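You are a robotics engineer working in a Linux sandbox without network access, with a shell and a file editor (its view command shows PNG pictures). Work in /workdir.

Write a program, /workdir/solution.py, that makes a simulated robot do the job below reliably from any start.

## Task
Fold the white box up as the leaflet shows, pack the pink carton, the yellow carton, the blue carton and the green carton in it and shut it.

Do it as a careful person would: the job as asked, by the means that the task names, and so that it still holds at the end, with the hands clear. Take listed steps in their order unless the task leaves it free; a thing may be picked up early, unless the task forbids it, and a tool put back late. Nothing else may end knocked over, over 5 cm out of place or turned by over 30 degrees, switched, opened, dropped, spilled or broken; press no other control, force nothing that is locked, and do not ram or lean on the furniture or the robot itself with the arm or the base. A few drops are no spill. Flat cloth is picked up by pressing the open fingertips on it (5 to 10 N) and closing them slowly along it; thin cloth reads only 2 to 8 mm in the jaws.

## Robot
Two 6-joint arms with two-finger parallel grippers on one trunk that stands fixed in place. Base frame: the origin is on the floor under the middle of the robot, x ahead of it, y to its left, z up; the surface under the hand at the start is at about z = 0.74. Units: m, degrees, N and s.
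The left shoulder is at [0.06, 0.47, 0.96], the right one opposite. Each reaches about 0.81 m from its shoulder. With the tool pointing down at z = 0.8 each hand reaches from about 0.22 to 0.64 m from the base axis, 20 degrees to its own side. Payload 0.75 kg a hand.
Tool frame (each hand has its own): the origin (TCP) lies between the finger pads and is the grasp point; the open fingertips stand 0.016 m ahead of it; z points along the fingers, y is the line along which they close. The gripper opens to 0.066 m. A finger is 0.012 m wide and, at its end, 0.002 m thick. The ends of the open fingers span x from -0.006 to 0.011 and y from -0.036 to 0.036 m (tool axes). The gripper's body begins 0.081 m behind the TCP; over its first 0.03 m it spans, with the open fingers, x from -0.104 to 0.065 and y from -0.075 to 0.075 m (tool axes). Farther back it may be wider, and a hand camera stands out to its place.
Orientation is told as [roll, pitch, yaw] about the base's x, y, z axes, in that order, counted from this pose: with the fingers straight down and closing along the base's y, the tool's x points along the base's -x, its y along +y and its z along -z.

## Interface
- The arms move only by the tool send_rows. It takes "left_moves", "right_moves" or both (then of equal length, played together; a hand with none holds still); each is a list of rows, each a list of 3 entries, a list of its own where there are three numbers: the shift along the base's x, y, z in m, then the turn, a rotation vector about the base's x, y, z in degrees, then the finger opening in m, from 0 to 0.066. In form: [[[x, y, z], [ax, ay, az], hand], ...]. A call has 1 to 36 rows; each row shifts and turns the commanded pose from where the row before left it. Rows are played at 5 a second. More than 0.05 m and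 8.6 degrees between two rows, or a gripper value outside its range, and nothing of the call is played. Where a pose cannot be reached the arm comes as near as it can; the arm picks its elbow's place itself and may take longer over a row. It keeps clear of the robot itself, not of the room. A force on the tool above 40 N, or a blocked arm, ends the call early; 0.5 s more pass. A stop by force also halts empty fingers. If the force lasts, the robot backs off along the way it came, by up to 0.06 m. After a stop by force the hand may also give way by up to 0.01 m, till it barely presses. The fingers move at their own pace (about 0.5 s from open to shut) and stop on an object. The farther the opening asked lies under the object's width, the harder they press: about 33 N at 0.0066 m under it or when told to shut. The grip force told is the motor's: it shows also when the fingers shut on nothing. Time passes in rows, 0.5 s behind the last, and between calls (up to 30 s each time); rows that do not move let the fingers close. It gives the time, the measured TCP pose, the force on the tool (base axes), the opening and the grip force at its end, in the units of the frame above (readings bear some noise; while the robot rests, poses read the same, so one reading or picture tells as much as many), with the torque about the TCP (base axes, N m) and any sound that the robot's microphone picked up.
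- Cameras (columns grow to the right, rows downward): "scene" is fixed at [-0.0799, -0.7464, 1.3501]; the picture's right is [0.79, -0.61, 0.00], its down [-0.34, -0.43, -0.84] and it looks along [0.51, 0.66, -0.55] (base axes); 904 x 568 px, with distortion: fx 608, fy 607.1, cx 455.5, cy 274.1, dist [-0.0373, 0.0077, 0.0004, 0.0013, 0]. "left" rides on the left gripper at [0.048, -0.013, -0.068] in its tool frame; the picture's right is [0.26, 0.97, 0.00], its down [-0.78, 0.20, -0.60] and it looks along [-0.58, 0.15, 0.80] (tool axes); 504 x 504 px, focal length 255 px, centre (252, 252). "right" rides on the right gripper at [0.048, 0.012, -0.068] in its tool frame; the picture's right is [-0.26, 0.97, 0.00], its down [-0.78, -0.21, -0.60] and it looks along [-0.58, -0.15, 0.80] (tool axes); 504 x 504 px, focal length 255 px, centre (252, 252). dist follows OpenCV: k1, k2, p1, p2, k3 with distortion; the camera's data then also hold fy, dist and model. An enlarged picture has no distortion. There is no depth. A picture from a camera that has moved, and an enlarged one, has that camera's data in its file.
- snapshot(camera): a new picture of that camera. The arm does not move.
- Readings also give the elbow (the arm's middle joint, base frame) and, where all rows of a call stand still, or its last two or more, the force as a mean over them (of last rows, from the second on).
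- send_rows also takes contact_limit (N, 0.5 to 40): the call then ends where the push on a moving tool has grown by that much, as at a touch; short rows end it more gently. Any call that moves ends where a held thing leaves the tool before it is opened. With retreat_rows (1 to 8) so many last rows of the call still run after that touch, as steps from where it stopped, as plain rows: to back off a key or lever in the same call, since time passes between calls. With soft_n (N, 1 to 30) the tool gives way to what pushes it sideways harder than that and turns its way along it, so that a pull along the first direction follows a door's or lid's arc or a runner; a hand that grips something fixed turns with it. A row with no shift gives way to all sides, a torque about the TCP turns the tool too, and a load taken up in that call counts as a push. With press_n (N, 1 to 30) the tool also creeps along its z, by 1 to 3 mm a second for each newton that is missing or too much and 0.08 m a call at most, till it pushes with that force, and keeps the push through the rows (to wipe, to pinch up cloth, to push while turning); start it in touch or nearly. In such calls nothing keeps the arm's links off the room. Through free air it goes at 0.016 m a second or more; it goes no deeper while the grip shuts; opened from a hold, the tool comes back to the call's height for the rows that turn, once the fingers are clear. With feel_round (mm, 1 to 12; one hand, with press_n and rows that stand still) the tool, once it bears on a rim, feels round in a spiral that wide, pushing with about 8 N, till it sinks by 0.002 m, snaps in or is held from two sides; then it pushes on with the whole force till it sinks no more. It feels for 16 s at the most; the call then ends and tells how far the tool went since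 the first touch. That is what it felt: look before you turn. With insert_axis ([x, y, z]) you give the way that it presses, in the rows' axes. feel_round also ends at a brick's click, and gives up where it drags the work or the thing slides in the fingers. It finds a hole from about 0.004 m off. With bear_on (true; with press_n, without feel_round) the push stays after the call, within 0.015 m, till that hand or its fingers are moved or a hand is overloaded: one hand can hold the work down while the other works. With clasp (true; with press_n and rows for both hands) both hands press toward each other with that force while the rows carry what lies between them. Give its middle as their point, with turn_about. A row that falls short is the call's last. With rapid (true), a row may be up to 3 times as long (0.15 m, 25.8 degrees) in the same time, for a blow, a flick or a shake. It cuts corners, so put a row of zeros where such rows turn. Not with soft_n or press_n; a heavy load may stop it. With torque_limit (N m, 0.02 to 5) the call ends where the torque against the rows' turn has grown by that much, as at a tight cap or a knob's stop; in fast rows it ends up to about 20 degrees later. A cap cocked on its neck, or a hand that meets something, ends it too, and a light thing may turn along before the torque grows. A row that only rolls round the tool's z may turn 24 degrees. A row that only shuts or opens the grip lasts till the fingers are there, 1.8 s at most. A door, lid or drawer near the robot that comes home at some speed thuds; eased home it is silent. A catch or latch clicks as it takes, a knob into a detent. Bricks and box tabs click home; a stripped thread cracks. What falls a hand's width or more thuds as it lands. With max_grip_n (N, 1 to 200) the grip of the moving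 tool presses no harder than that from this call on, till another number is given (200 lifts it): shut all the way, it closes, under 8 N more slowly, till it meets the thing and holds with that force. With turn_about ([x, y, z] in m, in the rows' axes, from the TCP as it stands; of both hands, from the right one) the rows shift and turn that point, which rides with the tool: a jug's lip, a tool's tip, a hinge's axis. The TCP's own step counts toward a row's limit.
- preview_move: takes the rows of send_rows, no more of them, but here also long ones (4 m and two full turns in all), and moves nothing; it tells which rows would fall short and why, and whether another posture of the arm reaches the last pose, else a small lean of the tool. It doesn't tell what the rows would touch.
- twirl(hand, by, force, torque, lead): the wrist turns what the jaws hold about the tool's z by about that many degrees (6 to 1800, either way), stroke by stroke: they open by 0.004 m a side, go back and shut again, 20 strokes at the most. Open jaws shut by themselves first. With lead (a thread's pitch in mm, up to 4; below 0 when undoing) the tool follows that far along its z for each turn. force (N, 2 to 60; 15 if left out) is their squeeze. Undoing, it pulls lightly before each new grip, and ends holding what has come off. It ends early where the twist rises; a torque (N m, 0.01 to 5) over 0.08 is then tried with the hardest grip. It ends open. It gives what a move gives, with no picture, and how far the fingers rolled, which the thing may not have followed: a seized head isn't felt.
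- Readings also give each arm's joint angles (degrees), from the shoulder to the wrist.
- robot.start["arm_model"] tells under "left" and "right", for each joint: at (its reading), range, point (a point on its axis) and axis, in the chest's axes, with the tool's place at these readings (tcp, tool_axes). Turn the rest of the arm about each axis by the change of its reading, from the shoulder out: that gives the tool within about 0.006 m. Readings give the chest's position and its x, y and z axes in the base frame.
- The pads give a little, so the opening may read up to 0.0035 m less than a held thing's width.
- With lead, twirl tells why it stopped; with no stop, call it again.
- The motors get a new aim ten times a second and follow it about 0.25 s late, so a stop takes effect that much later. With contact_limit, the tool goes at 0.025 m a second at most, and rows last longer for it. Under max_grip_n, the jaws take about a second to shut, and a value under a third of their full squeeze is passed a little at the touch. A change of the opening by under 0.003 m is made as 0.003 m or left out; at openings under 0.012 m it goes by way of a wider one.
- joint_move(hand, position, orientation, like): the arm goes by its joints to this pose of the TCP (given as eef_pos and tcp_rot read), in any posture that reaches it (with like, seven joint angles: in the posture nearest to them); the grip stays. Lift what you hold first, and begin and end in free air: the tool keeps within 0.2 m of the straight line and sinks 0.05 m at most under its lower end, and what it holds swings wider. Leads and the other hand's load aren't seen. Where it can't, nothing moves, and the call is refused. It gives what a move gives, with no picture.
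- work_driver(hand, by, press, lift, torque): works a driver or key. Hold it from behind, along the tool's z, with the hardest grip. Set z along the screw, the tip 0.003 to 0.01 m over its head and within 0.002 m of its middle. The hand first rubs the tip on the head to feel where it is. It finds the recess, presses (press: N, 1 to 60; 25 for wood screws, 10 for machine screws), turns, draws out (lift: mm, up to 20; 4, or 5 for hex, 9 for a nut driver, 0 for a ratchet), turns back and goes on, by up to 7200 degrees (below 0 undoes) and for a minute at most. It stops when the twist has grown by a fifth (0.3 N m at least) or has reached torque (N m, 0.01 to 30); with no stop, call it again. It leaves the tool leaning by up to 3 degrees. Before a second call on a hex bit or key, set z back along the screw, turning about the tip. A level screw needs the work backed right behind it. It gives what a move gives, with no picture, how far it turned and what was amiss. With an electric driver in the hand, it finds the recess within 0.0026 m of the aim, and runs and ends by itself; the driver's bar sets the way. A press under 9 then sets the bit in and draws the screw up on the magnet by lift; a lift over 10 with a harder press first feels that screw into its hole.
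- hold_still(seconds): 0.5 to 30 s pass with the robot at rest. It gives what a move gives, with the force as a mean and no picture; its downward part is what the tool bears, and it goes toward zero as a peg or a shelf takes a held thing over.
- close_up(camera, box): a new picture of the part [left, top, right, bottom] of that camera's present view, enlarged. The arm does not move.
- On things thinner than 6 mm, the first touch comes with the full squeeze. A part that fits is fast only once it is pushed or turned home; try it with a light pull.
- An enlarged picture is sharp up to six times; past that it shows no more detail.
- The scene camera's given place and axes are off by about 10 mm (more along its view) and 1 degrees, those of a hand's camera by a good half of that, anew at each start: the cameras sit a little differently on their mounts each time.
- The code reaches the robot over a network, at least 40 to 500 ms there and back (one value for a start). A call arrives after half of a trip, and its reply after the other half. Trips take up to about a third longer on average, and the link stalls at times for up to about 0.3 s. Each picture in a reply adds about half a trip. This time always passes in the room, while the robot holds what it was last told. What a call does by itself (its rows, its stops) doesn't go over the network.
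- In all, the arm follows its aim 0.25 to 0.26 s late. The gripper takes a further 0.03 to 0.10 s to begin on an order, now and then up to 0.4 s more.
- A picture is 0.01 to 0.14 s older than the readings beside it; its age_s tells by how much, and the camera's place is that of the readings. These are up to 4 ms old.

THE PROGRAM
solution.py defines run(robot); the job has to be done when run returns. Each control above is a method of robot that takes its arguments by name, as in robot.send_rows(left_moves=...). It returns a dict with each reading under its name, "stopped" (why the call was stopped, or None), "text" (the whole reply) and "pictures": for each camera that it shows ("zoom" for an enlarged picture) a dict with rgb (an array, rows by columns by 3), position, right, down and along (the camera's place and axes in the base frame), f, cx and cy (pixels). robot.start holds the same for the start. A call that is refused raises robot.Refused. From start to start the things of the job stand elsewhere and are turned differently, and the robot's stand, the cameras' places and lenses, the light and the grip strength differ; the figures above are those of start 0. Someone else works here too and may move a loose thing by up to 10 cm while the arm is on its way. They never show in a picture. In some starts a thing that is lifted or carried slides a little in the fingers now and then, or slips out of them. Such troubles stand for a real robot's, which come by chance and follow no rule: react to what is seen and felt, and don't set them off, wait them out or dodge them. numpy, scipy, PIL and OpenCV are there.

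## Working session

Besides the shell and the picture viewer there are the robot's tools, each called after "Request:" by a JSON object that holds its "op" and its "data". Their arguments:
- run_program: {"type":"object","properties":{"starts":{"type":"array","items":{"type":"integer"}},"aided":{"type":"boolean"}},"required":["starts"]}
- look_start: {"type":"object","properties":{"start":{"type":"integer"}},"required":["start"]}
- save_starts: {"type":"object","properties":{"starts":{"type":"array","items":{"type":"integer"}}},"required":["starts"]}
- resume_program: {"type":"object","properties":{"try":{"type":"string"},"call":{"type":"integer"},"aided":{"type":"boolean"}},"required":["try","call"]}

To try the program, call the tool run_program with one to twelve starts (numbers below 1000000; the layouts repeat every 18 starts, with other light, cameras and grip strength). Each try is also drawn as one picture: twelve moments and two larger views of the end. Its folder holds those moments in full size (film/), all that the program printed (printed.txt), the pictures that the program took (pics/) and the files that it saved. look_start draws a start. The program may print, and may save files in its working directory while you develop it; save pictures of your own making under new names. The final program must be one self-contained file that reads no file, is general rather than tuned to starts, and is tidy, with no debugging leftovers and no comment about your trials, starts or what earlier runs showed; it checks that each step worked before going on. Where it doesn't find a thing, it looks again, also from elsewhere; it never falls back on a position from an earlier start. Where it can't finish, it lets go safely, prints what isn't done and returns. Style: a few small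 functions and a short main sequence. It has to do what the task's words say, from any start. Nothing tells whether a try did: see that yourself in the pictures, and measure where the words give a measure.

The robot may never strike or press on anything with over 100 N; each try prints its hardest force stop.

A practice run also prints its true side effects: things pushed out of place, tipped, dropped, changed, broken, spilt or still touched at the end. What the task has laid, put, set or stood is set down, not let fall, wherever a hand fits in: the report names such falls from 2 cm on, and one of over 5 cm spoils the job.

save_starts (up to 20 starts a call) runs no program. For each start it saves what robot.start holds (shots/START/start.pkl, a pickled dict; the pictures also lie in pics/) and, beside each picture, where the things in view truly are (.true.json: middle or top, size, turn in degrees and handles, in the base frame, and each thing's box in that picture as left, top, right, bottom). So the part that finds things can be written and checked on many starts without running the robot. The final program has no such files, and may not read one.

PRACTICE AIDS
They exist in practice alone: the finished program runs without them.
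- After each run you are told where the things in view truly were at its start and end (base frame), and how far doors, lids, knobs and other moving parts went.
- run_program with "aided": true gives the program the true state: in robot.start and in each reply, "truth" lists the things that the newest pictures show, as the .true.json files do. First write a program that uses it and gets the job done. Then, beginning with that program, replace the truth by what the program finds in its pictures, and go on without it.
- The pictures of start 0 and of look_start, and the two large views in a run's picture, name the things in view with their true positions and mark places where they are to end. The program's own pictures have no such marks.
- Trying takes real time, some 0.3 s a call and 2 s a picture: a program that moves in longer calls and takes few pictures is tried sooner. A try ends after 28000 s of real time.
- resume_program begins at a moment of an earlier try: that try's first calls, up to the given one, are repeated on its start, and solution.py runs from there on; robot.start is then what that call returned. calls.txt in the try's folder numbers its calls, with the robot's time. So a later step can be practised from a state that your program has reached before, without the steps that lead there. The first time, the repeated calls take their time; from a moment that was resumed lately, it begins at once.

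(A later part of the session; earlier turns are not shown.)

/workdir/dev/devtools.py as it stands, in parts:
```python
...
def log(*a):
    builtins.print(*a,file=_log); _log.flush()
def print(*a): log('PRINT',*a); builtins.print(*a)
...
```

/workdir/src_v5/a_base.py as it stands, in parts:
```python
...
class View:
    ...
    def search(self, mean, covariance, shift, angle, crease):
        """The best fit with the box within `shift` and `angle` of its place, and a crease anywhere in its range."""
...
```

View /workdir/runs/083_start29/film.png

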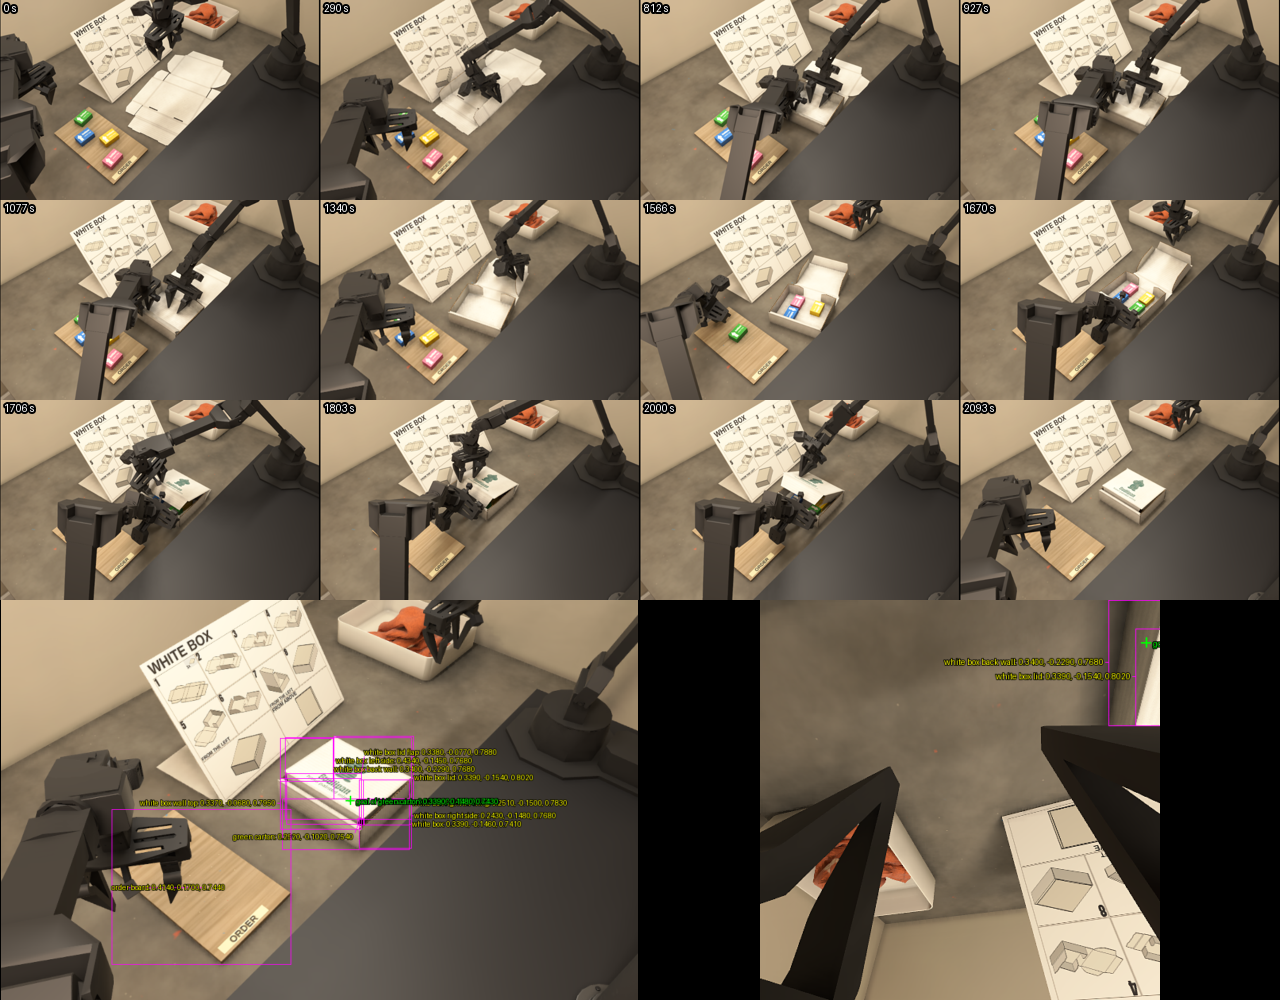

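```bash
cd /workdir && for d in runs/08[13]_start*; do echo "== $d"; sed -n '/SHUT_LID/,$p' $d/log.txt | grep -E "^(lifted|let go|raised|over|h31|h12|shut)" | head -5 | cut -c1-230 | sed -e 's/o \[[^]]*\] i/ /' ; done 2>&1 | head -90
```

```text
== runs/081_start1
lifted t1287   [-117.8  180.4] l 33 F [-2  2  1] g 2/10 fw=90.5 iw=96.0 llw=96.8 ls=88.8 l=13.5 lf=69.7 rbe=85.6 rlw=95.6 rs=88.9 wt=83.2 [ 332 -112  742] -180.0
let go t1294   [-215.3  129.3] l -2 F [ 0 -1 -2] g 36/0 fw=90.5 iw=96.0 llw=96.8 ls=88.8 l=-0.7 lf=69.7 rbe=85.6 rlw=95.6 rs=88.9 wt=83.2 [ 331 -112  741] 180.0
raised t1305   [ -2.5 161.8] l -43 F [-1  1  0] g 0/18 bw=84.1 fw=90.5 iw=96.0 lbe=89.2 llw=96.8 l=10.3 lf=69.6 rlw=95.6 rs=88.9 wt=83.2 [ 332 -112  741] -180.0
over   t1312   [ 89.4 118. ] l -55 F [-2  2  2] g 0/18 fw=90.5 iw=96.0 lbe=90.0 llw=96.8 ls=88.9 l=55.2 lf=69.6 rlw=95.6 rs=88.9 wt=83.2 [ 332 -112  741] -180.0
h31/100 t1319   [ 88.1 112.6] l 3 F [-1  2  1] g 54/1 fw=90.5 iw=96.0 lbe=89.3 llw=96.7 ls=88.9 l=63.7 lf=89.3 rlw=95.6 rs=88.9 wt=83.2 [ 332 -112  741] -180.0
== runs/081_start17
lifted t1130   [-119.6  180.6] l 34 F [-2  2 -1] g 2/11 fw=89.8 iw=99.4 llw=93.8 ls=88.8 l=13.8 lf=71.1 rbe=86.1 rlw=98.5 rs=88.8 wt=79.7 [ 374 -145  743] 171.0
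let go t1136   [-213.5  129.1] l -1 F [ 0  0 -2] g 36/0 fw=89.5 iw=99.5 llw=93.8 ls=88.8 l=-0.8 lf=70.5 rbe=86.1 rlw=98.5 rs=88.8 wt=79.6 [ 373 -145  742] 171.0
raised t1147   [ -4.1 163.7] l -43 F [-1  2  0] g 0/25 bw=82.8 fw=89.6 iw=99.5 lbe=89.1 llw=93.8 l=10.4 lf=70.4 rlw=98.5 rs=88.8 wt=79.6 [ 374 -145  742] 171.0
over   t1154   [ 88.8 119.4] l -55 F [-3  2  1] g 0/26 bw=90.5 fw=89.6 iw=99.5 lbe=90.0 llw=93.7 ls=88.8 l=54.3 lf=70.4 rs=88.8 wt=79.6 [ 374 -144  742] 171.0
h31/100 t1160   [ 87.6 113.2] l 3 F [-1  2  1] g 54/0 bw=85.2 fw=89.5 iw=99.5 lbe=89.2 llw=93.7 ls=88.8 l=63.6 lf=91.5 rs=88.8 wt=79.6 [ 374 -144  741] 171.0
== runs/081_start2
lifted t1142   [-118.9  179.4] l 33 F [-4  2  0] g 2/12 fw=89.5 iw=95.7 llw=100.0 ls=88.9 l=14.2 lf=69.9 rbe=86.7 rlw=97.3 rs=88.9 wt=83.4 [ 330 -108  742] -180.0
let go t1148   [-215.5  128.6] l -2 F [-1  0 -2] g 36/0 fw=89.5 iw=95.7 llw=100.0 ls=88.9 l=-0.8 lf=69.6 rbe=86.7 rlw=97.3 rs=88.9 wt=83.4 [ 330 -108  741] -180.0
raised t1160   [ -5. 162.] l -43 F [-1  2  0] g 0/23 bw=83.0 fw=89.5 iw=95.8 lbe=89.1 llw=100.0 l=10.3 lf=69.5 rlw=97.3 rs=88.9 wt=83.4 [ 330 -109  742] -180.0
over   t1243   [ 90.5 111.1] l -55 F [ 0  0 -2] g 0/26 fw=90.5 iw=95.8 lbe=89.7 llw=99.9 ls=88.9 l=59.4 lf=50.4 rlw=97.2 rs=88.9 wt=83.3 [ 329 -138  741] -180.0
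h31/100 t1250   [ 88.1 111.2] l 3 F [-1  1  1] g 54/1 fw=90.5 iw=95.8 lbe=89.2 llw=99.9 ls=88.9 l=66.2 lf=86.1 rlw=97.2 rs=88.9 wt=83.3 [ 329 -138  741] -180.0
== runs/081_start4
lifted t1254   [-116.6  180.6] l 34 F [-3  2 -1] g 2/11 fw=90.4 iw=99.5 llw=97.5 ls=88.7 l=14.1 lf=68.9 rbe=86.8 rlw=94.5 rs=88.8 wt=79.6 [ 330 -109  742] 179.0
let go t1260   [-213.1  129.5] l -1 F [ 0  0 -2] g 36/0 fw=90.2 iw=99.5 llw=97.5 ls=88.7 l=-0.7 lf=70.1 rbe=86.8 rlw=94.5 rs=88.8 wt=79.6 [ 330 -110  741] 179.0
raised t1272   [ -4.6 160.7] l -43 F [-2  1  0] g 0/26 bw=83.4 fw=90.1 iw=99.5 lbe=89.1 llw=97.5 l=10.2 lf=70.1 rlw=94.5 rs=88.8 wt=79.6 [ 330 -110  742] 179.0
== runs/083_start21
lifted t1390   [-116.4  181.5] l 33 F [-3  3 -1] g 2/12 bw=40.8 fw=89.9 llw=99.4 ls=89.2 l=13.9 lf=68.8 rbe=85.8 rlw=98.9 rs=89.3 wt=89.6 [ 337 -106  742] -179.0
let go t1396   [-215.4  129.3] l -2 F [-1  0 -2] g 36/0 bw=13.2 fw=89.7 llw=99.4 ls=89.2 l=-0.6 lf=69.6 rbe=85.8 rlw=98.9 rs=89.3 wt=89.6 [ 337 -106  741] -179.0
raised t1408   [ -4.4 161.4] l -43 F [-2  2  1] g 0/23 bw=83.5 fw=89.7 lbe=89.1 llw=99.4 l=10.2 lf=69.6 rbe=89.2 rlw=98.9 rs=89.3 wt=89.5 [ 337 -107  742] -179.0
over   t1415   [ 86.5 116.9] l -55 F [-2  2  2] g 0/23 bw=90.5 fw=89.7 lbe=90.0 llw=99.4 ls=89.2 l=55.0 lf=69.6 rlw=98.8 rs=89.3 wt=89.5 [ 337 -107  741] -179.0
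h31/100 t1422   [ 87.5 112.8] l 3 F [-2  3  1] g 54/1 bw=85.4 fw=89.6 lbe=89.3 llw=99.4 ls=89.2 l=63.2 lf=90.1 rlw=98.8 rs=89.3 wt=89.5 [ 337 -107  741] -179.0
== runs/083_start24
== runs/083_start26
lifted t1289   [-117.4  180.4] l 33 F [-2  1 -1] g 2/11 bw=40.1 fw=90.5 llw=99.4 ls=89.2 l=14.1 lf=69.4 rbe=85.5 rlw=99.5 rs=89.3 wt=89.7 [304 -77 742] -178.0
let go t1295   [-214.7  130. ] l -2 F [ 0 -1 -1] g 36/0 bw=12.0 fw=90.3 llw=99.4 ls=89.2 l=-0.8 lf=68.8 rbe=85.6 rlw=99.5 rs=89.3 wt=89.7 [303 -78 741] -178.0
raised t1307   [ -3.6 161.1] l -43 F [-2  1  0] g 0/25 bw=83.5 fw=90.4 lbe=89.2 llw=99.4 l=10.3 lf=68.8 rbe=89.2 rlw=99.5 rs=89.3 wt=89.7 [304 -78 742] -178.0
over   t1313   [ 88.4 117.5] l -55 F [-3  2  1] g 0/26 bw=90.5 fw=90.4 lbe=90.0 llw=99.4 ls=89.2 l=55.1 lf=68.8 rlw=99.4 rs=89.2 wt=89.7 [304 -78 742] -178.0
h31/100 t1320   [ 87.9 111.6] l 3 F [-3  1  1] g 54/0 bw=84.2 fw=90.4 lbe=89.2 llw=99.4 ls=89.2 l=65.4 lf=90.5 rlw=99.4 rs=89.2 wt=89.7 [304 -78 741] -178.0
== runs/083_start28
lifted t1501   [-117.3  180.3] l 34 F [-3  3  0] g 2/10 bw=39.1 fw=89.6 llw=98.2 ls=89.2 l=16.2 lf=69.6 rbe=85.3 rlw=98.5 rs=89.2 wt=90.7 [ 335 -111  742] -180.0
let go t1509   [-213.8  130.9] l -1 F [-1  1 -2] g 36/0 bw=13.4 fw=89.5 llw=98.2 ls=89.2 l=2.9 lf=70.6 rbe=85.3 rlw=98.5 rs=89.2 wt=90.6 [ 335 -112  741] -180.0
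raised t1521   [ -5.2 160.8] l -43 F [-1  3  1] g 0/18 bw=80.9 fw=89.5 lbe=89.0 llw=98.2 ls=89.2 l=13.7 lf=70.6 rlw=98.5 rs=89.2 wt=90.6 [ 335 -112  742] -180.0
over   t1528   [ 87.1 116.3] l -54 F [-2  3  1] g 0/18 bw=90.5 fw=89.5 lbe=90.0 llw=98.2 ls=89.2 l=55.7 lf=70.6 rlw=98.5 rs=89.2 wt=90.6 [ 335 -112  742] -180.0
h31/100 t1537   [ 88.1 111.4] l 3 F [-2  2  1] g 53/0 bw=85.7 fw=89.5 lbe=89.3 llw=98.2 ls=89.2 l=63.7 lf=91.7 rlw=98.4 rs=89.2 wt=90.6 [ 335 -112  741] -180.0
== runs/083_start29
lifted t1662   [-116.6  179.3] l 36 F [-3  2 -2] g 2/11 bw=22.0 fw=90.5 llw=93.2 ls=89.2 l=35.1 lf=66.7 rbe=83.4 rlw=95.0 rs=89.4 wt=89.9 [ 331 -136  744] 180.0
let go t1669   [-210.9  130.3] l 1 F [ 0 -1 -2] g 36/0 bw=5.9 fw=89.4 llw=93.2 ls=89.2 l=13.8 lf=69.4 rbe=83.4 rlw=95.0 rs=89.4 wt=89.8 [ 331 -137  741] -180.0
raised t1682   [ -6.4 160.6] l -43 F [-4  2  2] g 0/20 bw=24.6 fw=89.7 lbe=89.7 llw=93.2 l=84.4 lf=69.4 rbe=89.5 rlw=95.0 rs=89.4 wt=89.7 [ 331 -137  742] -180.0
over   t1689   [ 86.3 117.6] l -55 F [-3  2  2] g 0/20 bw=51.1 fw=89.5 lbe=127.5 llw=143.7 ls=89.2 l=98.0 lf=69.4 rlw=144.0 rs=89.4 wt=89.6 [ 331 -137  742] -180.0
h31/100 t1698   [ 87.6 112.5] l 3 F [-3  2  2] g 53/0 fw=89.5 lbe=128.7 llw=146.0 ls=89.2 l=105.2 lf=69.3 rbe=128.3 rlw=146.3 rs=89.4 wt=89.1 [ 331 -137  741] -180.0
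== runs/083_start31
lifted t1386   [-117.4  180.8] l 34 F [-2  1 -2] g 2/10 fw=90.5 iw=86.2 llw=99.7 ls=89.7 l=13.8 lf=70.7 rbe=86.1 rlw=97.8 rs=89.7 wt=93.0 [ 337 -119  742] -180.0
let go t1392   [-213.   130.8] l -1 F [ 1  0 -3] g 36/0 fw=90.5 iw=86.2 llw=99.7 ls=89.7 l=-0.7 lf=71.2 rbe=86.1 rlw=97.8 rs=89.7 wt=93.0 [ 337 -119  741] -180.0
raised t1404   [ -3.5 161.7] l -43 F [-2  3  1] g 0/22 bw=83.8 fw=90.5 iw=86.2 lbe=89.2 llw=99.7 l=10.3 lf=71.2 rlw=97.8 rs=89.7 wt=93.0 [ 337 -119  741] -180.0
over   t1497   [ 91.7 112.8] l -55 F [-1  0 -2] g 0/20 fw=90.5 iw=86.5 llw=99.6 ls=89.9 l=59.1 lf=52.6 rfe=90.0 rlw=97.7 rs=89.7 wt=92.7 [ 336 -147  741] 180.0
h31/100 t1504   [ 88.4 111.2] l 3 F [-2  1  0] g 53/1 fw=90.5 iw=86.5 llw=99.6 ls=89.9 l=65.9 lf=87.4 rfe=90.0 rlw=97.6 rs=89.7 wt=92.7 [ 336 -147  741] 180.0
== runs/083_start32
lifted t1750   [-116.5  178.2] l 34 F [-1  2 -1] g 2/11 fw=90.5 iw=87.6 llw=90.9 ls=89.3 l=31.8 lf=66.2 rbe=83.8 rlw=99.0 rs=89.7 wt=91.6 [ 330 -117  743] -180.0
let go t1757   [-213.3  129.8] l -1 F [-1 -1 -1] g 36/0 fw=89.6 iw=87.8 llw=90.9 ls=89.4 l=11.7 lf=67.7 rbe=83.8 rlw=99.0 rs=89.7 wt=91.5 [ 330 -117  741] -180.0
raised t1769   [ -4.6 162.8] l -43 F [-2  1  2] g 0/24 bw=63.7 fw=89.5 iw=87.9 lbe=87.8 llw=90.9 l=38.6 lf=67.7 rlw=99.0 rs=89.4 wt=91.4 [ 330 -118  741] -180.0
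over   t1776   [ 88.6 116.6] l -55 F [-2  3  3] g 0/24 fw=89.5 iw=87.9 lbe=90.0 llw=90.9 ls=89.4 l=56.1 lf=67.7 rlw=99.0 rs=89.4 wt=91.4 [ 330 -118  741] -180.0
h31/100 t1784   [ 87.2 111.6] l 3 F [-2  2  1] g 53/1 fw=89.5 iw=87.9 lbe=89.3 llw=90.9 ls=89.4 l=63.4 lf=91.6 rlw=98.9 rs=89.4 wt=91.4 [ 330 -118  741] -180.0
== runs/083_start34
lifted t1255   [-117.1  178.5] l 32 F [-2  1 -1] g 2/14 fw=90.5 iw=87.2 llw=93.6 ls=89.4 l=31.2 lf=64.0 rbe=86.9 rlw=100.1 rs=89.6 wt=92.0 [ 379 -157  743] 172.0
let go t1262   [-213.3  129.3] l -3 F [ 0 -1 -2] g 36/0 fw=89.8 iw=87.2 llw=93.6 ls=89.5 l=11.6 lf=66.6 rbe=86.9 rlw=100.1 rs=89.6 wt=92.0 [ 379 -157  741] 172.0
raised t1274   [ -5.4 160.2] l -43 F [-2  3  1] g 0/24 bw=67.0 fw=90.2 iw=87.3 lbe=88.1 llw=93.6 l=33.6 lf=66.6 rlw=100.1 rs=89.6 wt=91.9 [ 379 -157  742] 172.0
over   t1396   [ 91.  114.1] l -55 F [-1  1 -3] g 0/26 fw=89.7 iw=87.4 llw=93.4 ls=89.4 l=60.5 lf=49.0 rfe=89.6 rlw=99.8 rs=89.6 wt=91.8 [ 368 -129  741] 172.0
h31/100 t1403   [ 88.9 111.1] l 3 F [-2  2  2] g 54/1 fw=89.8 iw=87.4 llw=93.2 ls=89.4 l=66.6 lf=85.5 rfe=89.6 rlw=99.7 rs=89.6 wt=91.8 [ 368 -129  741] 172.0
```

```bash
cd /workdir && for d in runs/083_start{21,29,32,34}; do echo "== $d"; awk '/FOLD_EAR left back|FOLD_EAR right back/{p=1} /FOLD_FLAP inner/{p=0} p' $d/log.txt | cut -c1-250 | head -12; sed -n '/SHUT_LID/,$p' $d/log.txt | grep -m1 -o "true.*lbe.*"; done 2>&1 | head -70
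```

```text
== runs/083_start21
true fw=89.5 iw=89.6 lbe=85.1 lfe=89.6 ls=89.2 rbe=85.8 rfe=89.6 rs=89.3 wt=89.6
== runs/083_start29
true fw=89.5 iw=88.5 lbe=80.8 lfe=89.6 llw=93.3 ls=89.4 rbe=83.4 rs=89.4 wt=90.7
== runs/083_start32
true fw=89.5 iw=86.4 lbe=81.9 lfe=89.6 llw=90.9 ls=89.6 rbe=83.8 rs=89.7 wt=92.8
== runs/083_start34
true fw=89.5 iw=86.7 lbe=82.2 ls=89.6 rbe=86.9 rlw=100.2 rs=89.5 wt=92.5
```

```bash
cd /workdir && for d in runs/083_start{21,29,32,34} runs/083_start{26,28,31}; do echo "== $d"; grep -A1 "^ear " $d/log.txt | grep -v "^--" | sed -e 's/^look[0-9]* r t[0-9]* //' -e 's/\[[^]]*\] err \[[^]]*\]//' | cut -c1-200 | tail -4; done 2>&1 | head -70
```

```text
== runs/083_start21
ear t446 err [ 0.4 -0.1 -1.5] [-0.1 -0.3  2.2] F [-3.2 -2.7  3. ] 20.2 g 4.1/11 iw=0.2 lbe=152.6 lfe=88.6 ls=85.2 rfe=89.1 rs=82.2 [ 351 -190  742] 173.0
ok 0.88/128  -1 | ls=83 lfe=89 lbe=89 rs=81 rfe=90 | true lbe=88.6 lfe=88.6 ls=83.2 rbe=-0.3 rfe=89.1 rs=82.2
ear t512 err [ 0.8  1.6 -0.1] [ 0.3 -0.1 -1.9] F [ 3.3  4.8 -1.3] 19.1 g 2.9/12 bw=0.5 fw=-1.7 iw=0.9 lbe=88.6 lfe=88.6 rbe=157.5 rfe=89.1 rlw=0.3 rs=85.0 wt=0.4 [ 399 -170  742] -180.0
ok 0.93/220  -0 | ls=81 lfe=89 lbe=88 rs=82 rfe=90 rbe=90 | true bw=0.3 fw=-1.1 lbe=88.6 lfe=88.6 ls=82.3 rbe=90.5 rfe=89.1 rlw=0.3 rs=82.5 wt=0.5
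== runs/083_start29
ear t493 err [-3.2  0.2 -1. ] [-0.3 -0.   1.6] F [-4.  -1.1  0.3] 19.1 g 3.5/12 fw=-0.3 iw=0.2 lbe=153.6 lfe=89.4 ls=83.9 rfe=88.6 [ 339 -177  742] 165.0
ok 0.90/131  -0 | ls=81 lfe=91 lbe=89 rs=82 rfe=89 | true lbe=88.9 lfe=89.4 ls=81.2 rbe=0.6 rfe=88.6 rs=82.6
ear t560 err [0.6 1.1 1.4] [ 0.3 -0.1 -1.5] F [ 3.5  3.5 -2.5] 19.2 g 3.1/12 bw=-0.5 fw=-0.5 iw=0.5 lbe=88.9 lfe=89.4 rbe=157.8 rfe=88.6 rs=84.6 wt=0.2 [ 360 -186  742] -171.0
ok 0.91/218  -1 | ls=81 lfe=91 lbe=89 rs=83 rfe=89 rbe=90 | true fw=-0.5 lbe=88.8 lfe=89.4 ls=80.3 rbe=90.4 rfe=88.6 rlw=0.4 rs=82.8 wt=0.3
== runs/083_start32
ear t571 err [-2.1 -0.9 -2.5] [-0.2 -0.2  2.3] F [-5.2 -3.2  1. ] 16.6 g 4.2/12 bw=0.2 fw=-0.6 iw=0.2 lbe=152.0 lfe=89.5 ls=84.6 rfe=87.9 rs=82.7 wt=0.3 [ 357 -201  742] 173.0
ok 0.91/141  -1 | ls=84 lfe=90 lbe=88 rs=81 rfe=89 | true fw=-0.4 lbe=88.6 lfe=89.5 ls=83.7 rfe=87.9 rs=82.7 wt=0.2
ear t635 err [ 0.4  2.2 -0.3] [ 0.4 -0.3 -2.2] F [ 4.6  5.  -3.1] 18.4 g 3.0/12 fw=-2.3 iw=1.3 lbe=88.6 lfe=89.5 ls=83.0 rbe=157.7 rs=83.4 wt=0.6 [ 368 -194  743] -179.0
ok 0.92/236  -0 | ls=82 lfe=90 lbe=88 rs=82 rfe=89 rbe=90 | true bw=0.3 fw=-1.2 lbe=88.6 lfe=89.5 ls=83.0 rbe=90.5 rfe=87.9 rs=82.5 wt=0.6
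== runs/083_start34
ear t384 err [-0.5 -5.  -2.1] [-0.5  0.2  2.8] F [-7.8 -6.6  5.6] 20.8 g 5.4/11 lbe=149.5 lfe=87.6 ls=80.6 rfe=89.3 [ 378 -185  742] 172.0
ok 0.89/136  -0 | ls=81 lfe=89 lbe=86 rs=80 rfe=90 | true lbe=86.9 lfe=87.6 ls=81.0 rbe=-1.3 rfe=89.3 rs=79.9
ear t446 err [ 1.7 -0.1 -0.8] [ 0.4 -0.5 -1.7] F [ 5.4  2.5 -2.1] 20.7 g 3.3/11 lbe=86.8 lfe=87.6 rbe=155.3 rfe=89.3 rs=82.5 [ 400 -199  742] 179.0
ok 0.92/221  0 | ls=80 lfe=89 lbe=87 rs=80 rfe=90 rbe=89 | true lbe=86.8 lfe=87.6 ls=80.6 rbe=89.4 rfe=89.3 rs=80.2
== runs/083_start26
ear t394 err [-0.4 -1.9 -0.5] [ 0.  -0.3  2.2] F [-4.4 -3.9  1.3] 22.7 g 4.2/11 lbe=151.8 lfe=88.2 ls=83.1 rfe=88.5 rs=81.5 [ 386 -190  742] 174.0
ok 0.88/125  -1 | ls=81 lfe=89 lbe=87 rs=81 rfe=89 | true lbe=87.7 lfe=88.2 ls=81.6 rfe=88.4 rs=81.5
ear t433 err [ 2.9  0.6 -1.5] [ 0.2 -0.1 -1.3] F [ 1.2 -0.5  1.5] 20.5 g 3.2/11 bw=0.2 fw=-1.0 iw=0.5 lbe=87.7 lfe=88.2 rbe=155.5 rfe=88.4 rs=85.2 wt=0.2 [ 386 -190  742] 174.0
ok 0.88/210  -1 | ls=81 lfe=89 lbe=88 rs=81 rfe=89 rbe=90 | true fw=-0.6 lbe=87.7 lfe=88.2 ls=81.6 rbe=89.6 rfe=88.4 rs=81.8 wt=0.2
== runs/083_start28
ear t534 err [-2.7 -1.7 -0.5] [-0.2  0.1  2.3] F [-5.9 -4.9  3.4] 17.5 g 4.0/11 lbe=152.0 lfe=87.4 ls=82.6 rfe=88.9 rs=80.2 [ 350 -174  742] 164.0
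ok 0.91/143  -0 | ls=81 lfe=88 lbe=88 rs=79 rfe=90 | true lbe=88.8 lfe=87.4 ls=81.1 rfe=88.9 rs=80.2
ear t593 err [ 3.  -0.8 -0.4] [ 0.3 -0.1 -2.2] F [2.6 0.4 6.5] 17.1 g 3.0/12 lbe=88.8 lfe=87.4 rbe=155.2 rfe=88.9 rs=84.8 [ 391 -162  741] 180.0
ok 0.90/234  -0 | ls=80 lfe=89 lbe=89 rs=80 rfe=90 rbe=90 | true lbe=88.8 lfe=87.4 ls=80.7 rbe=89.0 rfe=88.9 rlw=0.3 rs=80.4
== runs/083_start31
ear t472 err [-0.4 -2.1  0. ] [-0.1 -0.4  1.7] F [-4.7 -3.5  3.8] 20.0 g 4.0/12 lbe=153.4 lfe=88.4 ls=84.2 rfe=88.4 rs=83.3 [ 386 -221  742] -180.0
ok 0.89/131  -0 | ls=83 lfe=90 lbe=89 rs=83 rfe=89 | true lbe=88.9 lfe=88.4 ls=82.9 rbe=-0.5 rfe=88.4 rs=83.3
ear t513 err [1.5 1.2 0. ] [ 0.3 -0.2 -1.8] F [ 3.1  3.5 -4. ] 18.7 g 3.0/12 bw=-0.5 fw=-1.1 iw=0.8 lbe=88.9 lfe=88.4 rbe=156.0 rfe=88.4 rlw=0.3 rs=86.1 wt=0.3 [ 386 -222  743] -180.0
ok 0.93/225  -0 | ls=82 lfe=90 lbe=88 rs=83 rfe=89 rbe=90 | true fw=-0.8 lbe=88.9 lfe=88.4 ls=82.9 rbe=89.7 rfe=88.4 rlw=0.3 rs=83.6 wt=0.3
```

```bash
cd /workdir && cat > dev/an45.py <<'E'
import re,sys,glob
for d in sys.argv[1:]:
    last={}; out=[]; phase=''
    for l in open(d+'/log.txt'):
        if re.match(r'[A-Z_]{4,} t',l): phase=' '.join(l.split()[:1]+l.split()[2:5])[:28]
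        s=l.split('| true')[-1] if l.startswith('look') else l
        if l.startswith('look') and '| true' not in l: continue
        for k in ('lbe','rbe'):
            m=re.search(r'\b%s=(-?[\d.]+)'%k,s)
            if m:
                v=float(m[1])
                if 60<v<100 and abs(v-last.get(k,0))>0.8: out.append('%s=%.1f@%s/%s'%(k,v,l.split()[0],phase)); last[k]=v
        if l.startswith('SHUT_LID'): break
    print(d); print('   '+'\n   '.join(out))
E
python3 dev/an45.py runs/083_start{21,29,32,34,26} | head -70
```

```text
runs/083_start21
   lbe=88.6@look40/FOLD_EAR left back ear
   rbe=90.5@look44/SLIDE_BOX [ 343.7 -190.6
   lbe=86.6@look55/SLIDE_BOX [ 388.3 -174.9
   rbe=85.9@look55/SLIDE_BOX [ 388.3 -174.9
   lbe=85.1@look59/SLIDE_BOX [349.4 -88.3 180.4
runs/083_start29
   lbe=88.9@look42/FOLD_EAR left back ear
   rbe=90.4@look46/SLIDE_BOX [ 338.9 -180.5
   lbe=86.8@look55/SLIDE_BOX [ 358.6 -193.9
   rbe=87.1@look55/SLIDE_BOX [ 358.6 -193.9
   lbe=82.4@look60/SLIDE_BOX [ 302.5 -135.1
   rbe=83.4@look60/SLIDE_BOX [ 302.5 -135.1
   lbe=80.8@look70/SLIDE_BOX [297.2 -88.5 193.7
runs/083_start32
   lbe=88.6@look48/FOLD_EAR left back ear
   rbe=90.5@look52/SLIDE_BOX [ 359.8 -200.5
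   rbe=87.1@look61/SLIDE_BOX [ 369.5 -202.6
   lbe=85.3@look63/RAISE_FRONT_WALL
   rbe=85.2@look63/RAISE_FRONT_WALL
   lbe=81.9@look84/SLIDE_BOX [ 311.9 -139.1
   rbe=83.8@look84/SLIDE_BOX [ 311.9 -139.1
runs/083_start34
   lbe=86.9@look36/FOLD_EAR left back ear
   rbe=89.4@look40/SLIDE_BOX [ 377.2 -186.5
   lbe=82.3@look49/SLIDE_BOX [ 398.3 -206.7
   rbe=88.5@117/22/SLIDE_BOX [ 380.8 -127.6
   rbe=87.5@142/32/SLIDE_BOX [ 380.8 -127.6
runs/083_start26
   lbe=87.7@look40/FOLD_EAR left back ear
   rbe=89.6@look42/FOLD_EAR right back ear
   rbe=87.0@look51/SLIDE_BOX [ 381.1 -195.4
   rbe=85.4@look53/RAISE_FRONT_WALL
   lbe=85.1@look55/RAISE_FRONT_WALL
```

```bash
cd /workdir && sed -n '/^look46/,/^look61/p' runs/083_start29/log.txt | cut -c1-250 | head -50; echo; sed -n '/^look44/,/^look50/p' runs/083_start34/log.txt | cut -c1-250 | head -30
```

```text
look46 r t577 ok 0.91/218 [ 359.4 -190.8  739.7  188.5] err [ 0.4 -4.8] -1 | ls=81 lfe=91 lbe=89 rs=83 rfe=89 rbe=90 | true fw=-0.5 lbe=88.8 lfe=89.4 ls=80.3 rbe=90.4 rfe=88.6 rlw=0.4 rs=82.8 wt=0.3
FOLD_FLAP t577 inner wall
look47 r t582 ok 0.71/48 [ 362.4 -190.4  739.7  188.4] err [ 3.4 -4.4] -1 | ls=81 lfe=91 lbe=89 rs=83 rfe=89 rbe=90 | true fw=-0.5 iw=0.2 lbe=88.8 lfe=89.4 ls=80.3 rbe=90.4 rfe=88.6 rs=82.8 wt=0.3
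P27    t587 0 1 o [52.6 -0.2] i [-5.   2.8] l 2.9 F [-4  3 22] g 57.6/0
peel   t591   o [33.3 40. ] i [-4.1  3.3] l -44.5 F [ 0  0 20] g 52.4/8
look48 r t602 ok 0.76/269 [ 359.8 -190.9  739.6  188.5] err [ 0.8 -4.9] 0 | iw=23 ls=81 lfe=90 lbe=89 rs=83 rfe=90 rbe=91 | true iw=19.2 lfe=89.4 ls=80.3 rbe=90.4 rfe=88.6 rs=82.8
look49 r t606 ok 0.70/52 [ 360.5 -191.   739.6  188.4] err [ 1.5 -5. ] 0 | iw=21 ls=81 lfe=90 lbe=89 rs=83 rfe=89 rbe=91 | true iw=19.2 lbe=88.8 lfe=89.4 ls=80.3 rbe=90.4 rfe=88.6 rs=82.8
P33    t612 0 1 o [53.1 -0.2] i [-4.   2.6] l 2.7 F [-1  1 23] g 57.2/0
peel   t616   o [29.3 35.8] i [-4.   3.2] l -44.5 F [ 2 -2 21] g 46.6/8
look50 r t627 ok 0.95/258 [ 359.6 -190.1  739.6  188.4] err [ 0.6 -4.1] -1 | iw=36 ls=80 lfe=90 lbe=89 rs=82 rfe=89 rbe=91 | true iw=34.3 lbe=88.8 lfe=89.4 ls=80.3 rfe=88.6 rs=82.8 wt=0.2
look51 r t632 ok 0.73/56 [ 360.7 -189.9  739.6  188.3] err [ 1.7 -3.9] -1 | iw=36 ls=80 lfe=90 lbe=89 rs=82 rfe=89 rbe=91 | true iw=34.3 lbe=88.8 lfe=89.4 ls=80.3 rbe=90.4 rfe=88.6 rs=82.8 wt=0.2
P31    t638 0 1 o [47.2 -0.2] i [-4.6  2.5] l 3.0 F [ 0  0 23] g 51.9/0
sw113/106/33 t646   o [-0.   5.2] i [-4.6  3. ] l -25.0 F [-1  0 26] g 5.1/4
look52 r t658 ok 0.93/233 [ 358.6 -193.9  739.6  188.4] err [-0.4 -4.9] 0 | iw=59 ls=80 lfe=89 lbe=89 rs=82 rfe=89 rbe=91 | true iw=58.3 lbe=88.8 lfe=89.4 ls=80.2 rbe=90.4 rfe=88.6 rs=82.8 wt=0.2
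RAISE_FRONT_WALL t658 
SLIDE_BOX t658 [ 358.6 -193.9  188.4] -> [ 300. -130.  180.] 
look53 r t669 ok 0.88/85 [ 360.3 -193.1  739.6  188.3] err [ 1.3 -4.1] 0 | iw=59 ls=80 lfe=90 lbe=89 rs=82 rfe=89 rbe=91 | true lbe=88.8 lfe=89.4 ls=80.2 rbe=90.4 rfe=88.6 wt=0.2
look54 r t682 ok 0.86/241 [ 300.3 -132.5  739.5  181. ] err [ 0.3 -4.5] -0 | iw=59 ls=80 lfe=90 lbe=89 rs=83 rfe=89 rbe=90 | true lbe=88.8 lfe=89.4 ls=79.9 rbe=90.4 rfe=88.5 rlw=0.4 rs=82.7
look55 l t698 ok 0.77/77 [ 301.8 -133.5  739.5  181. ] err [ 1.8 -5.5] 0 | iw=58 ls=79 lfe=91 lbe=89 rs=83 rfe=89 rbe=90 | true iw=58.0 lbe=86.8 lfe=89.4 ls=80.0 rbe=87.1 rfe=88.5 rs=82.8 wt=0.2
lift   t707 o [40.4 81.6] i [38.2 81.6] l -1 F [ 4  2 -6] g 2/12 fw=49.6 iw=40.7 lbe=86.8 lfe=89.4 ls=80.0 rbe=87.1 rfe=88.5 rs=82.8 wt=0.6 [ 300 -128  741] -179.0
f87    t718 o [11.5 40. ] i [-24.8  95.4] l 57 F [14  5  5] g 66/1 fw=76.3 iw=58.5 lbe=86.8 lfe=91.0 ls=80.0 rbe=87.1 rfe=88.5 rs=82.8 wt=-8.9 [ 301 -130  741] -180.0
look56 r t734 ok 0.86/319 [ 302.5 -135.1  739.5  180.2] err [ 0.5 -5.1] 0 | fw=40 iw=56 ls=80 lfe=91 lbe=89 rs=83 rfe=88 rbe=89 | true fw=40.3 iw=57.1 lbe=86.7 lfe=91.0 ls=79.9 rbe=87.1 rfe=88.5 rs=82.8 wt=-1.1
LOCK_FRONT_WALL t734 
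SLIDE_BOX t734 [ 302.5 -135.1  180.2] -> [ 310. -110.  188.] 
look57 r t745 ok 0.85/84 [ 302.8 -133.5  739.5  180.2] err [ 0.8 -3.5] 0 | fw=40 iw=56 ls=80 lfe=91 lbe=89 rs=83 rfe=88 rbe=89 | true fw=40.3 iw=57.1 lbe=86.7 lfe=91.0 ls=79.9 rbe=87.1 rfe=88.5 wt=-1.1
look58 r t757 ok 0.84/247 [ 311.3 -109.2  739.5  188.1] err [ 1.3 -4.2] -1 | fw=40 iw=56 ls=79 lfe=91 lbe=86 rs=82 rfe=89 rbe=87 | true fw=40.1 iw=57.1 lbe=86.7 lfe=91.0 ls=79.7 rbe=87.1 rfe=88.5 rs=82.7
look59 l t771 ok 0.62/101 [ 312.8 -110.5  739.5  188.2] err [ 2.8 -5.5] -1 | fw=40 iw=55 ls=79 lfe=92 lbe=86 rs=82 rfe=89 rbe=87 | true fw=40.1 iw=57.1 lbe=86.1 lfe=91.0 ls=79.7 rbe=86.8 rfe=88.5 rs=82.7 wt=-1.1
f87    t778 o [ 6.6 45.3] i [-28.6 101.1] l 58 F [8 3 5] g 66/0 fw=87.2 iw=45.2 lbe=86.1 lfe=91.0 ls=79.7 rbe=86.8 rfe=89.1 rs=82.7 wt=-8.4 [ 311 -106  741] -172.0
58/0   t781 o [-0.3 56.2] i [-42.3  95. ] l 43 F [ 8  5 16] g 57/26 fw=92.6 iw=52.3 lbe=86.1 lfe=103.8 ls=79.4 rbe=86.7 rfe=112.1 rs=82.1 wt=-9.4 [ 311 -106  741] -172.0
78/0   t784 o [ 0.8 55.6] i [-49.6  79.9] l 26 F [ 4  3 11] g 56/27 
98/0   t786 o [ 2.6 54.9] i [-51.5  62.3] l 8 F [6 3 8] g 55/24 
95/7   t787 o [ 4. 55.] i [-49.9  64. ] l 9 F [-1  0 11] g 55/24 
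93/12  t788 o [ 5.7 54.7] i [-47.9  65.3] l 11 F [ 1  1 13] g 55/24 fw=84.8 iw=87.8 lbe=86.1 lfe=91.0 ls=79.4 rbe=86.7 rfe=90.2 rs=82.1 wt=-3.0 [ 311 -106  741] -172.0
91/17  t790 o [ 5.9 54.4] i [-47.6  66.2] l 12 F [ 2  2 25] g 55/25 
90/22  t791 o [ 6.1 54.3] i [-47.2  67.1] l 13 F [ 3  2 30] g 55/24 
89/27  t792 o [11.2 38.8] i [-39.8  50.8] l 13 F [ 0  0 18] g 52/18 
111/27 t794 o [11.2 26.9] i [-36.2  25.5] l -2 F [ 0 -1  7] g 48/17 fw=77.6 iw=115.8 lbe=86.1 lfe=88.8 ls=89.7 rbe=86.7 rfe=89.8 rs=90.1 wt=6.2 [ 311 -106  741] -172.0
144/31 t796 o [ 8.6 22.3] i [-37.1  22.9] l 1 F [-8 -2 19] g 46/22 
146/31 t798 o [ 7.6 21.4] i [-37.4  22.2] l 1 F [-8 -3 16] g 45/27 
146/31 t799 o [ 6.9 20.5] i [-37.5  21.3] l 1 F [-10  -2  13] g 44/26 
147/30 t800 o [ 6.5 19.5] i [-37.5  20.4] l 1 F [-11  -3  14] g 44/23 fw=81.3 iw=122.1 lbe=86.1 lfe=89.2 ls=90.3 rbe=86.7 rfe=89.2 rs=90.6 wt=2.8 [ 311 -106  741] -172.0
147/30 t802 o [ 6. 18.] i [-36.9  18.6] l 1 F [-10  -1  13] g 43/26 
149/30 t803 o [ 6.1 16.9] i [-36.1  17.4] l 1 F [-10  -2  13] g 42/24 
151/29 t804 o [ 6.6 15.6] i [-35.2  16.1] l 1 F [-15  -4  13] g 42/23 
152/28 t805 o [ 6.8 14.2] i [-34.1  14.8] l 1 F [-15  -4   9] g 41/26 fw=84.3 iw=126.7 lbe=86.1 lfe=89.3 ls=90.5 rbe=86.7 rfe=89.4 rs=90.8 wt=2.6 [ 309 -103  741] -171.0
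154/28 t807 o [ 7.2 12.2] i [-33.1  12.7] l 1 F [-15  -2   8] g 40/24 
156/27 t808 o [8.2 8.9] i [-30.1   9.1] l 0 F [-15  -4   8] g 38/25 
161/25 t810 o [10.7  4.1] i [-23.6   3.8] l -1 F [-12  -2   5] g 34/27 
168/21 t811 o [10.7  3.7] i [-23.6   3.7] l -0 F [-19  -5   6] g 34/28 fw=88.6 iw=136.7 lbe=86.1 lfe=89.5 ls=90.7 rbe=86.7 rfe=89.6 rs=91.0 wt=3.7 [306 -99 741] -169.0
168/21 t813 o [11.   3.7] i [-23.3   3.7] l -0 F [-18  -4   4] g 34/27 

look44 r t507 ok 0.80/238 [ 400.5 -202.4  739.6  179.3] err [ 1.5 -1.4] 0 | iw=37 ls=80 lfe=88 lbe=87 rs=80 rfe=90 rbe=91 | true iw=35.4 lbe=86.7 lfe=87.5 ls=80.6 rbe=89.4 rfe=89.2 rs=80.2
look45 r t512 ok 0.75/61 [ 401.7 -203.   739.6  179.2] err [ 2.7 -2. ] 0 | iw=37 ls=80 lfe=88 lbe=87 rs=79 rfe=91 rbe=91 | true iw=35.4 lbe=86.7 lfe=87.5 ls=80.6 rbe=89.4 rfe=89.2 rs=80.2
P32    t518 0 1 o [44.8  0.4] i [-6.7  3. ] l 2.9 F [-5  3 24] g 51.6/2
sw114/106/33 t525   o [-0.3  7.5] i [-6.7  3.5] l -32.5 F [-2  2 25] g 7.5/2
look46 r t535 ok 0.84/166 [ 398.3 -206.7  739.5  179. ] err [ 0.3 -2.7] -0 | iw=60 ls=80 lfe=87 lbe=87 rs=80 rfe=90 rbe=91 | true iw=57.1 lbe=86.6 lfe=87.4 ls=80.6 rbe=89.4 rfe=89.1 rs=80.1 wt=2.4
RAISE_FRONT_WALL t535 
SLIDE_BOX t535 [ 398.3 -206.7  179. ] -> [ 380. -130.  204.] 
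look47 r t542 ok 0.91/117 [ 398.4 -207.1  739.6  179. ] err [ 0.4 -3.1] -0 | iw=60 ls=80 lfe=87 lbe=87 rs=80 rfe=90 rbe=90 | true iw=57.1 lbe=86.6 lfe=87.4 rbe=89.4 rfe=89.1 rs=80.1 wt=2.4
look48 r t552 ok 0.83/270 [ 379.1 -127.9  739.6  203.2] err [ 1.1 -3.9] 0 | iw=60 ls=79 lfe=88 lbe=87 rs=80 rfe=89 rbe=90 | true iw=57.0 lbe=86.6 lfe=87.4 ls=80.6 rbe=89.4 rfe=89.1 rs=79.4 wt=2.4
look49 l t561 ok 0.76/59 [ 382.  -125.7  739.6  202.8] err [ 4.  -1.7] -0 | iw=59 ls=80 lfe=89 lbe=87 rs=80 rfe=90 rbe=90 | true iw=57.0 lbe=82.3 lfe=87.4 ls=80.7 rbe=89.4 rfe=89.1 rs=79.4 wt=2.4
lift   t570 o [40.2 81.2] i [38.1 81.2] l -0 F [ 7  1 -5] g 2/14 fw=48.2 iw=41.2 lbe=82.3 lfe=87.4 ls=80.7 rbe=89.4 rfe=89.1 rs=79.4 wt=1.9 [ 378 -125  741] -157.0
f87    t581 o [ 6.7 42.8] i [-29.   98.3] l 57 F [9 2 5] g 66/1 fw=76.5 iw=54.4 lbe=82.2 lfe=87.6 ls=80.0 rbe=89.4 rfe=89.1 rs=79.4 wt=-5.0 [ 379 -125  741] -157.0
look50 r t595 ok 0.84/334 [ 380.2 -128.5  739.6  202.6] err [ 1.2 -3.5] -0 | fw=39 iw=56 ls=79 lfe=87 lbe=87 rs=79 rfe=89 rbe=91 | true fw=39.3 iw=54.8 lbe=82.2 lfe=87.6 ls=80.0 rbe=89.4 rfe=89.1 rs=79.0 wt=0.4
```

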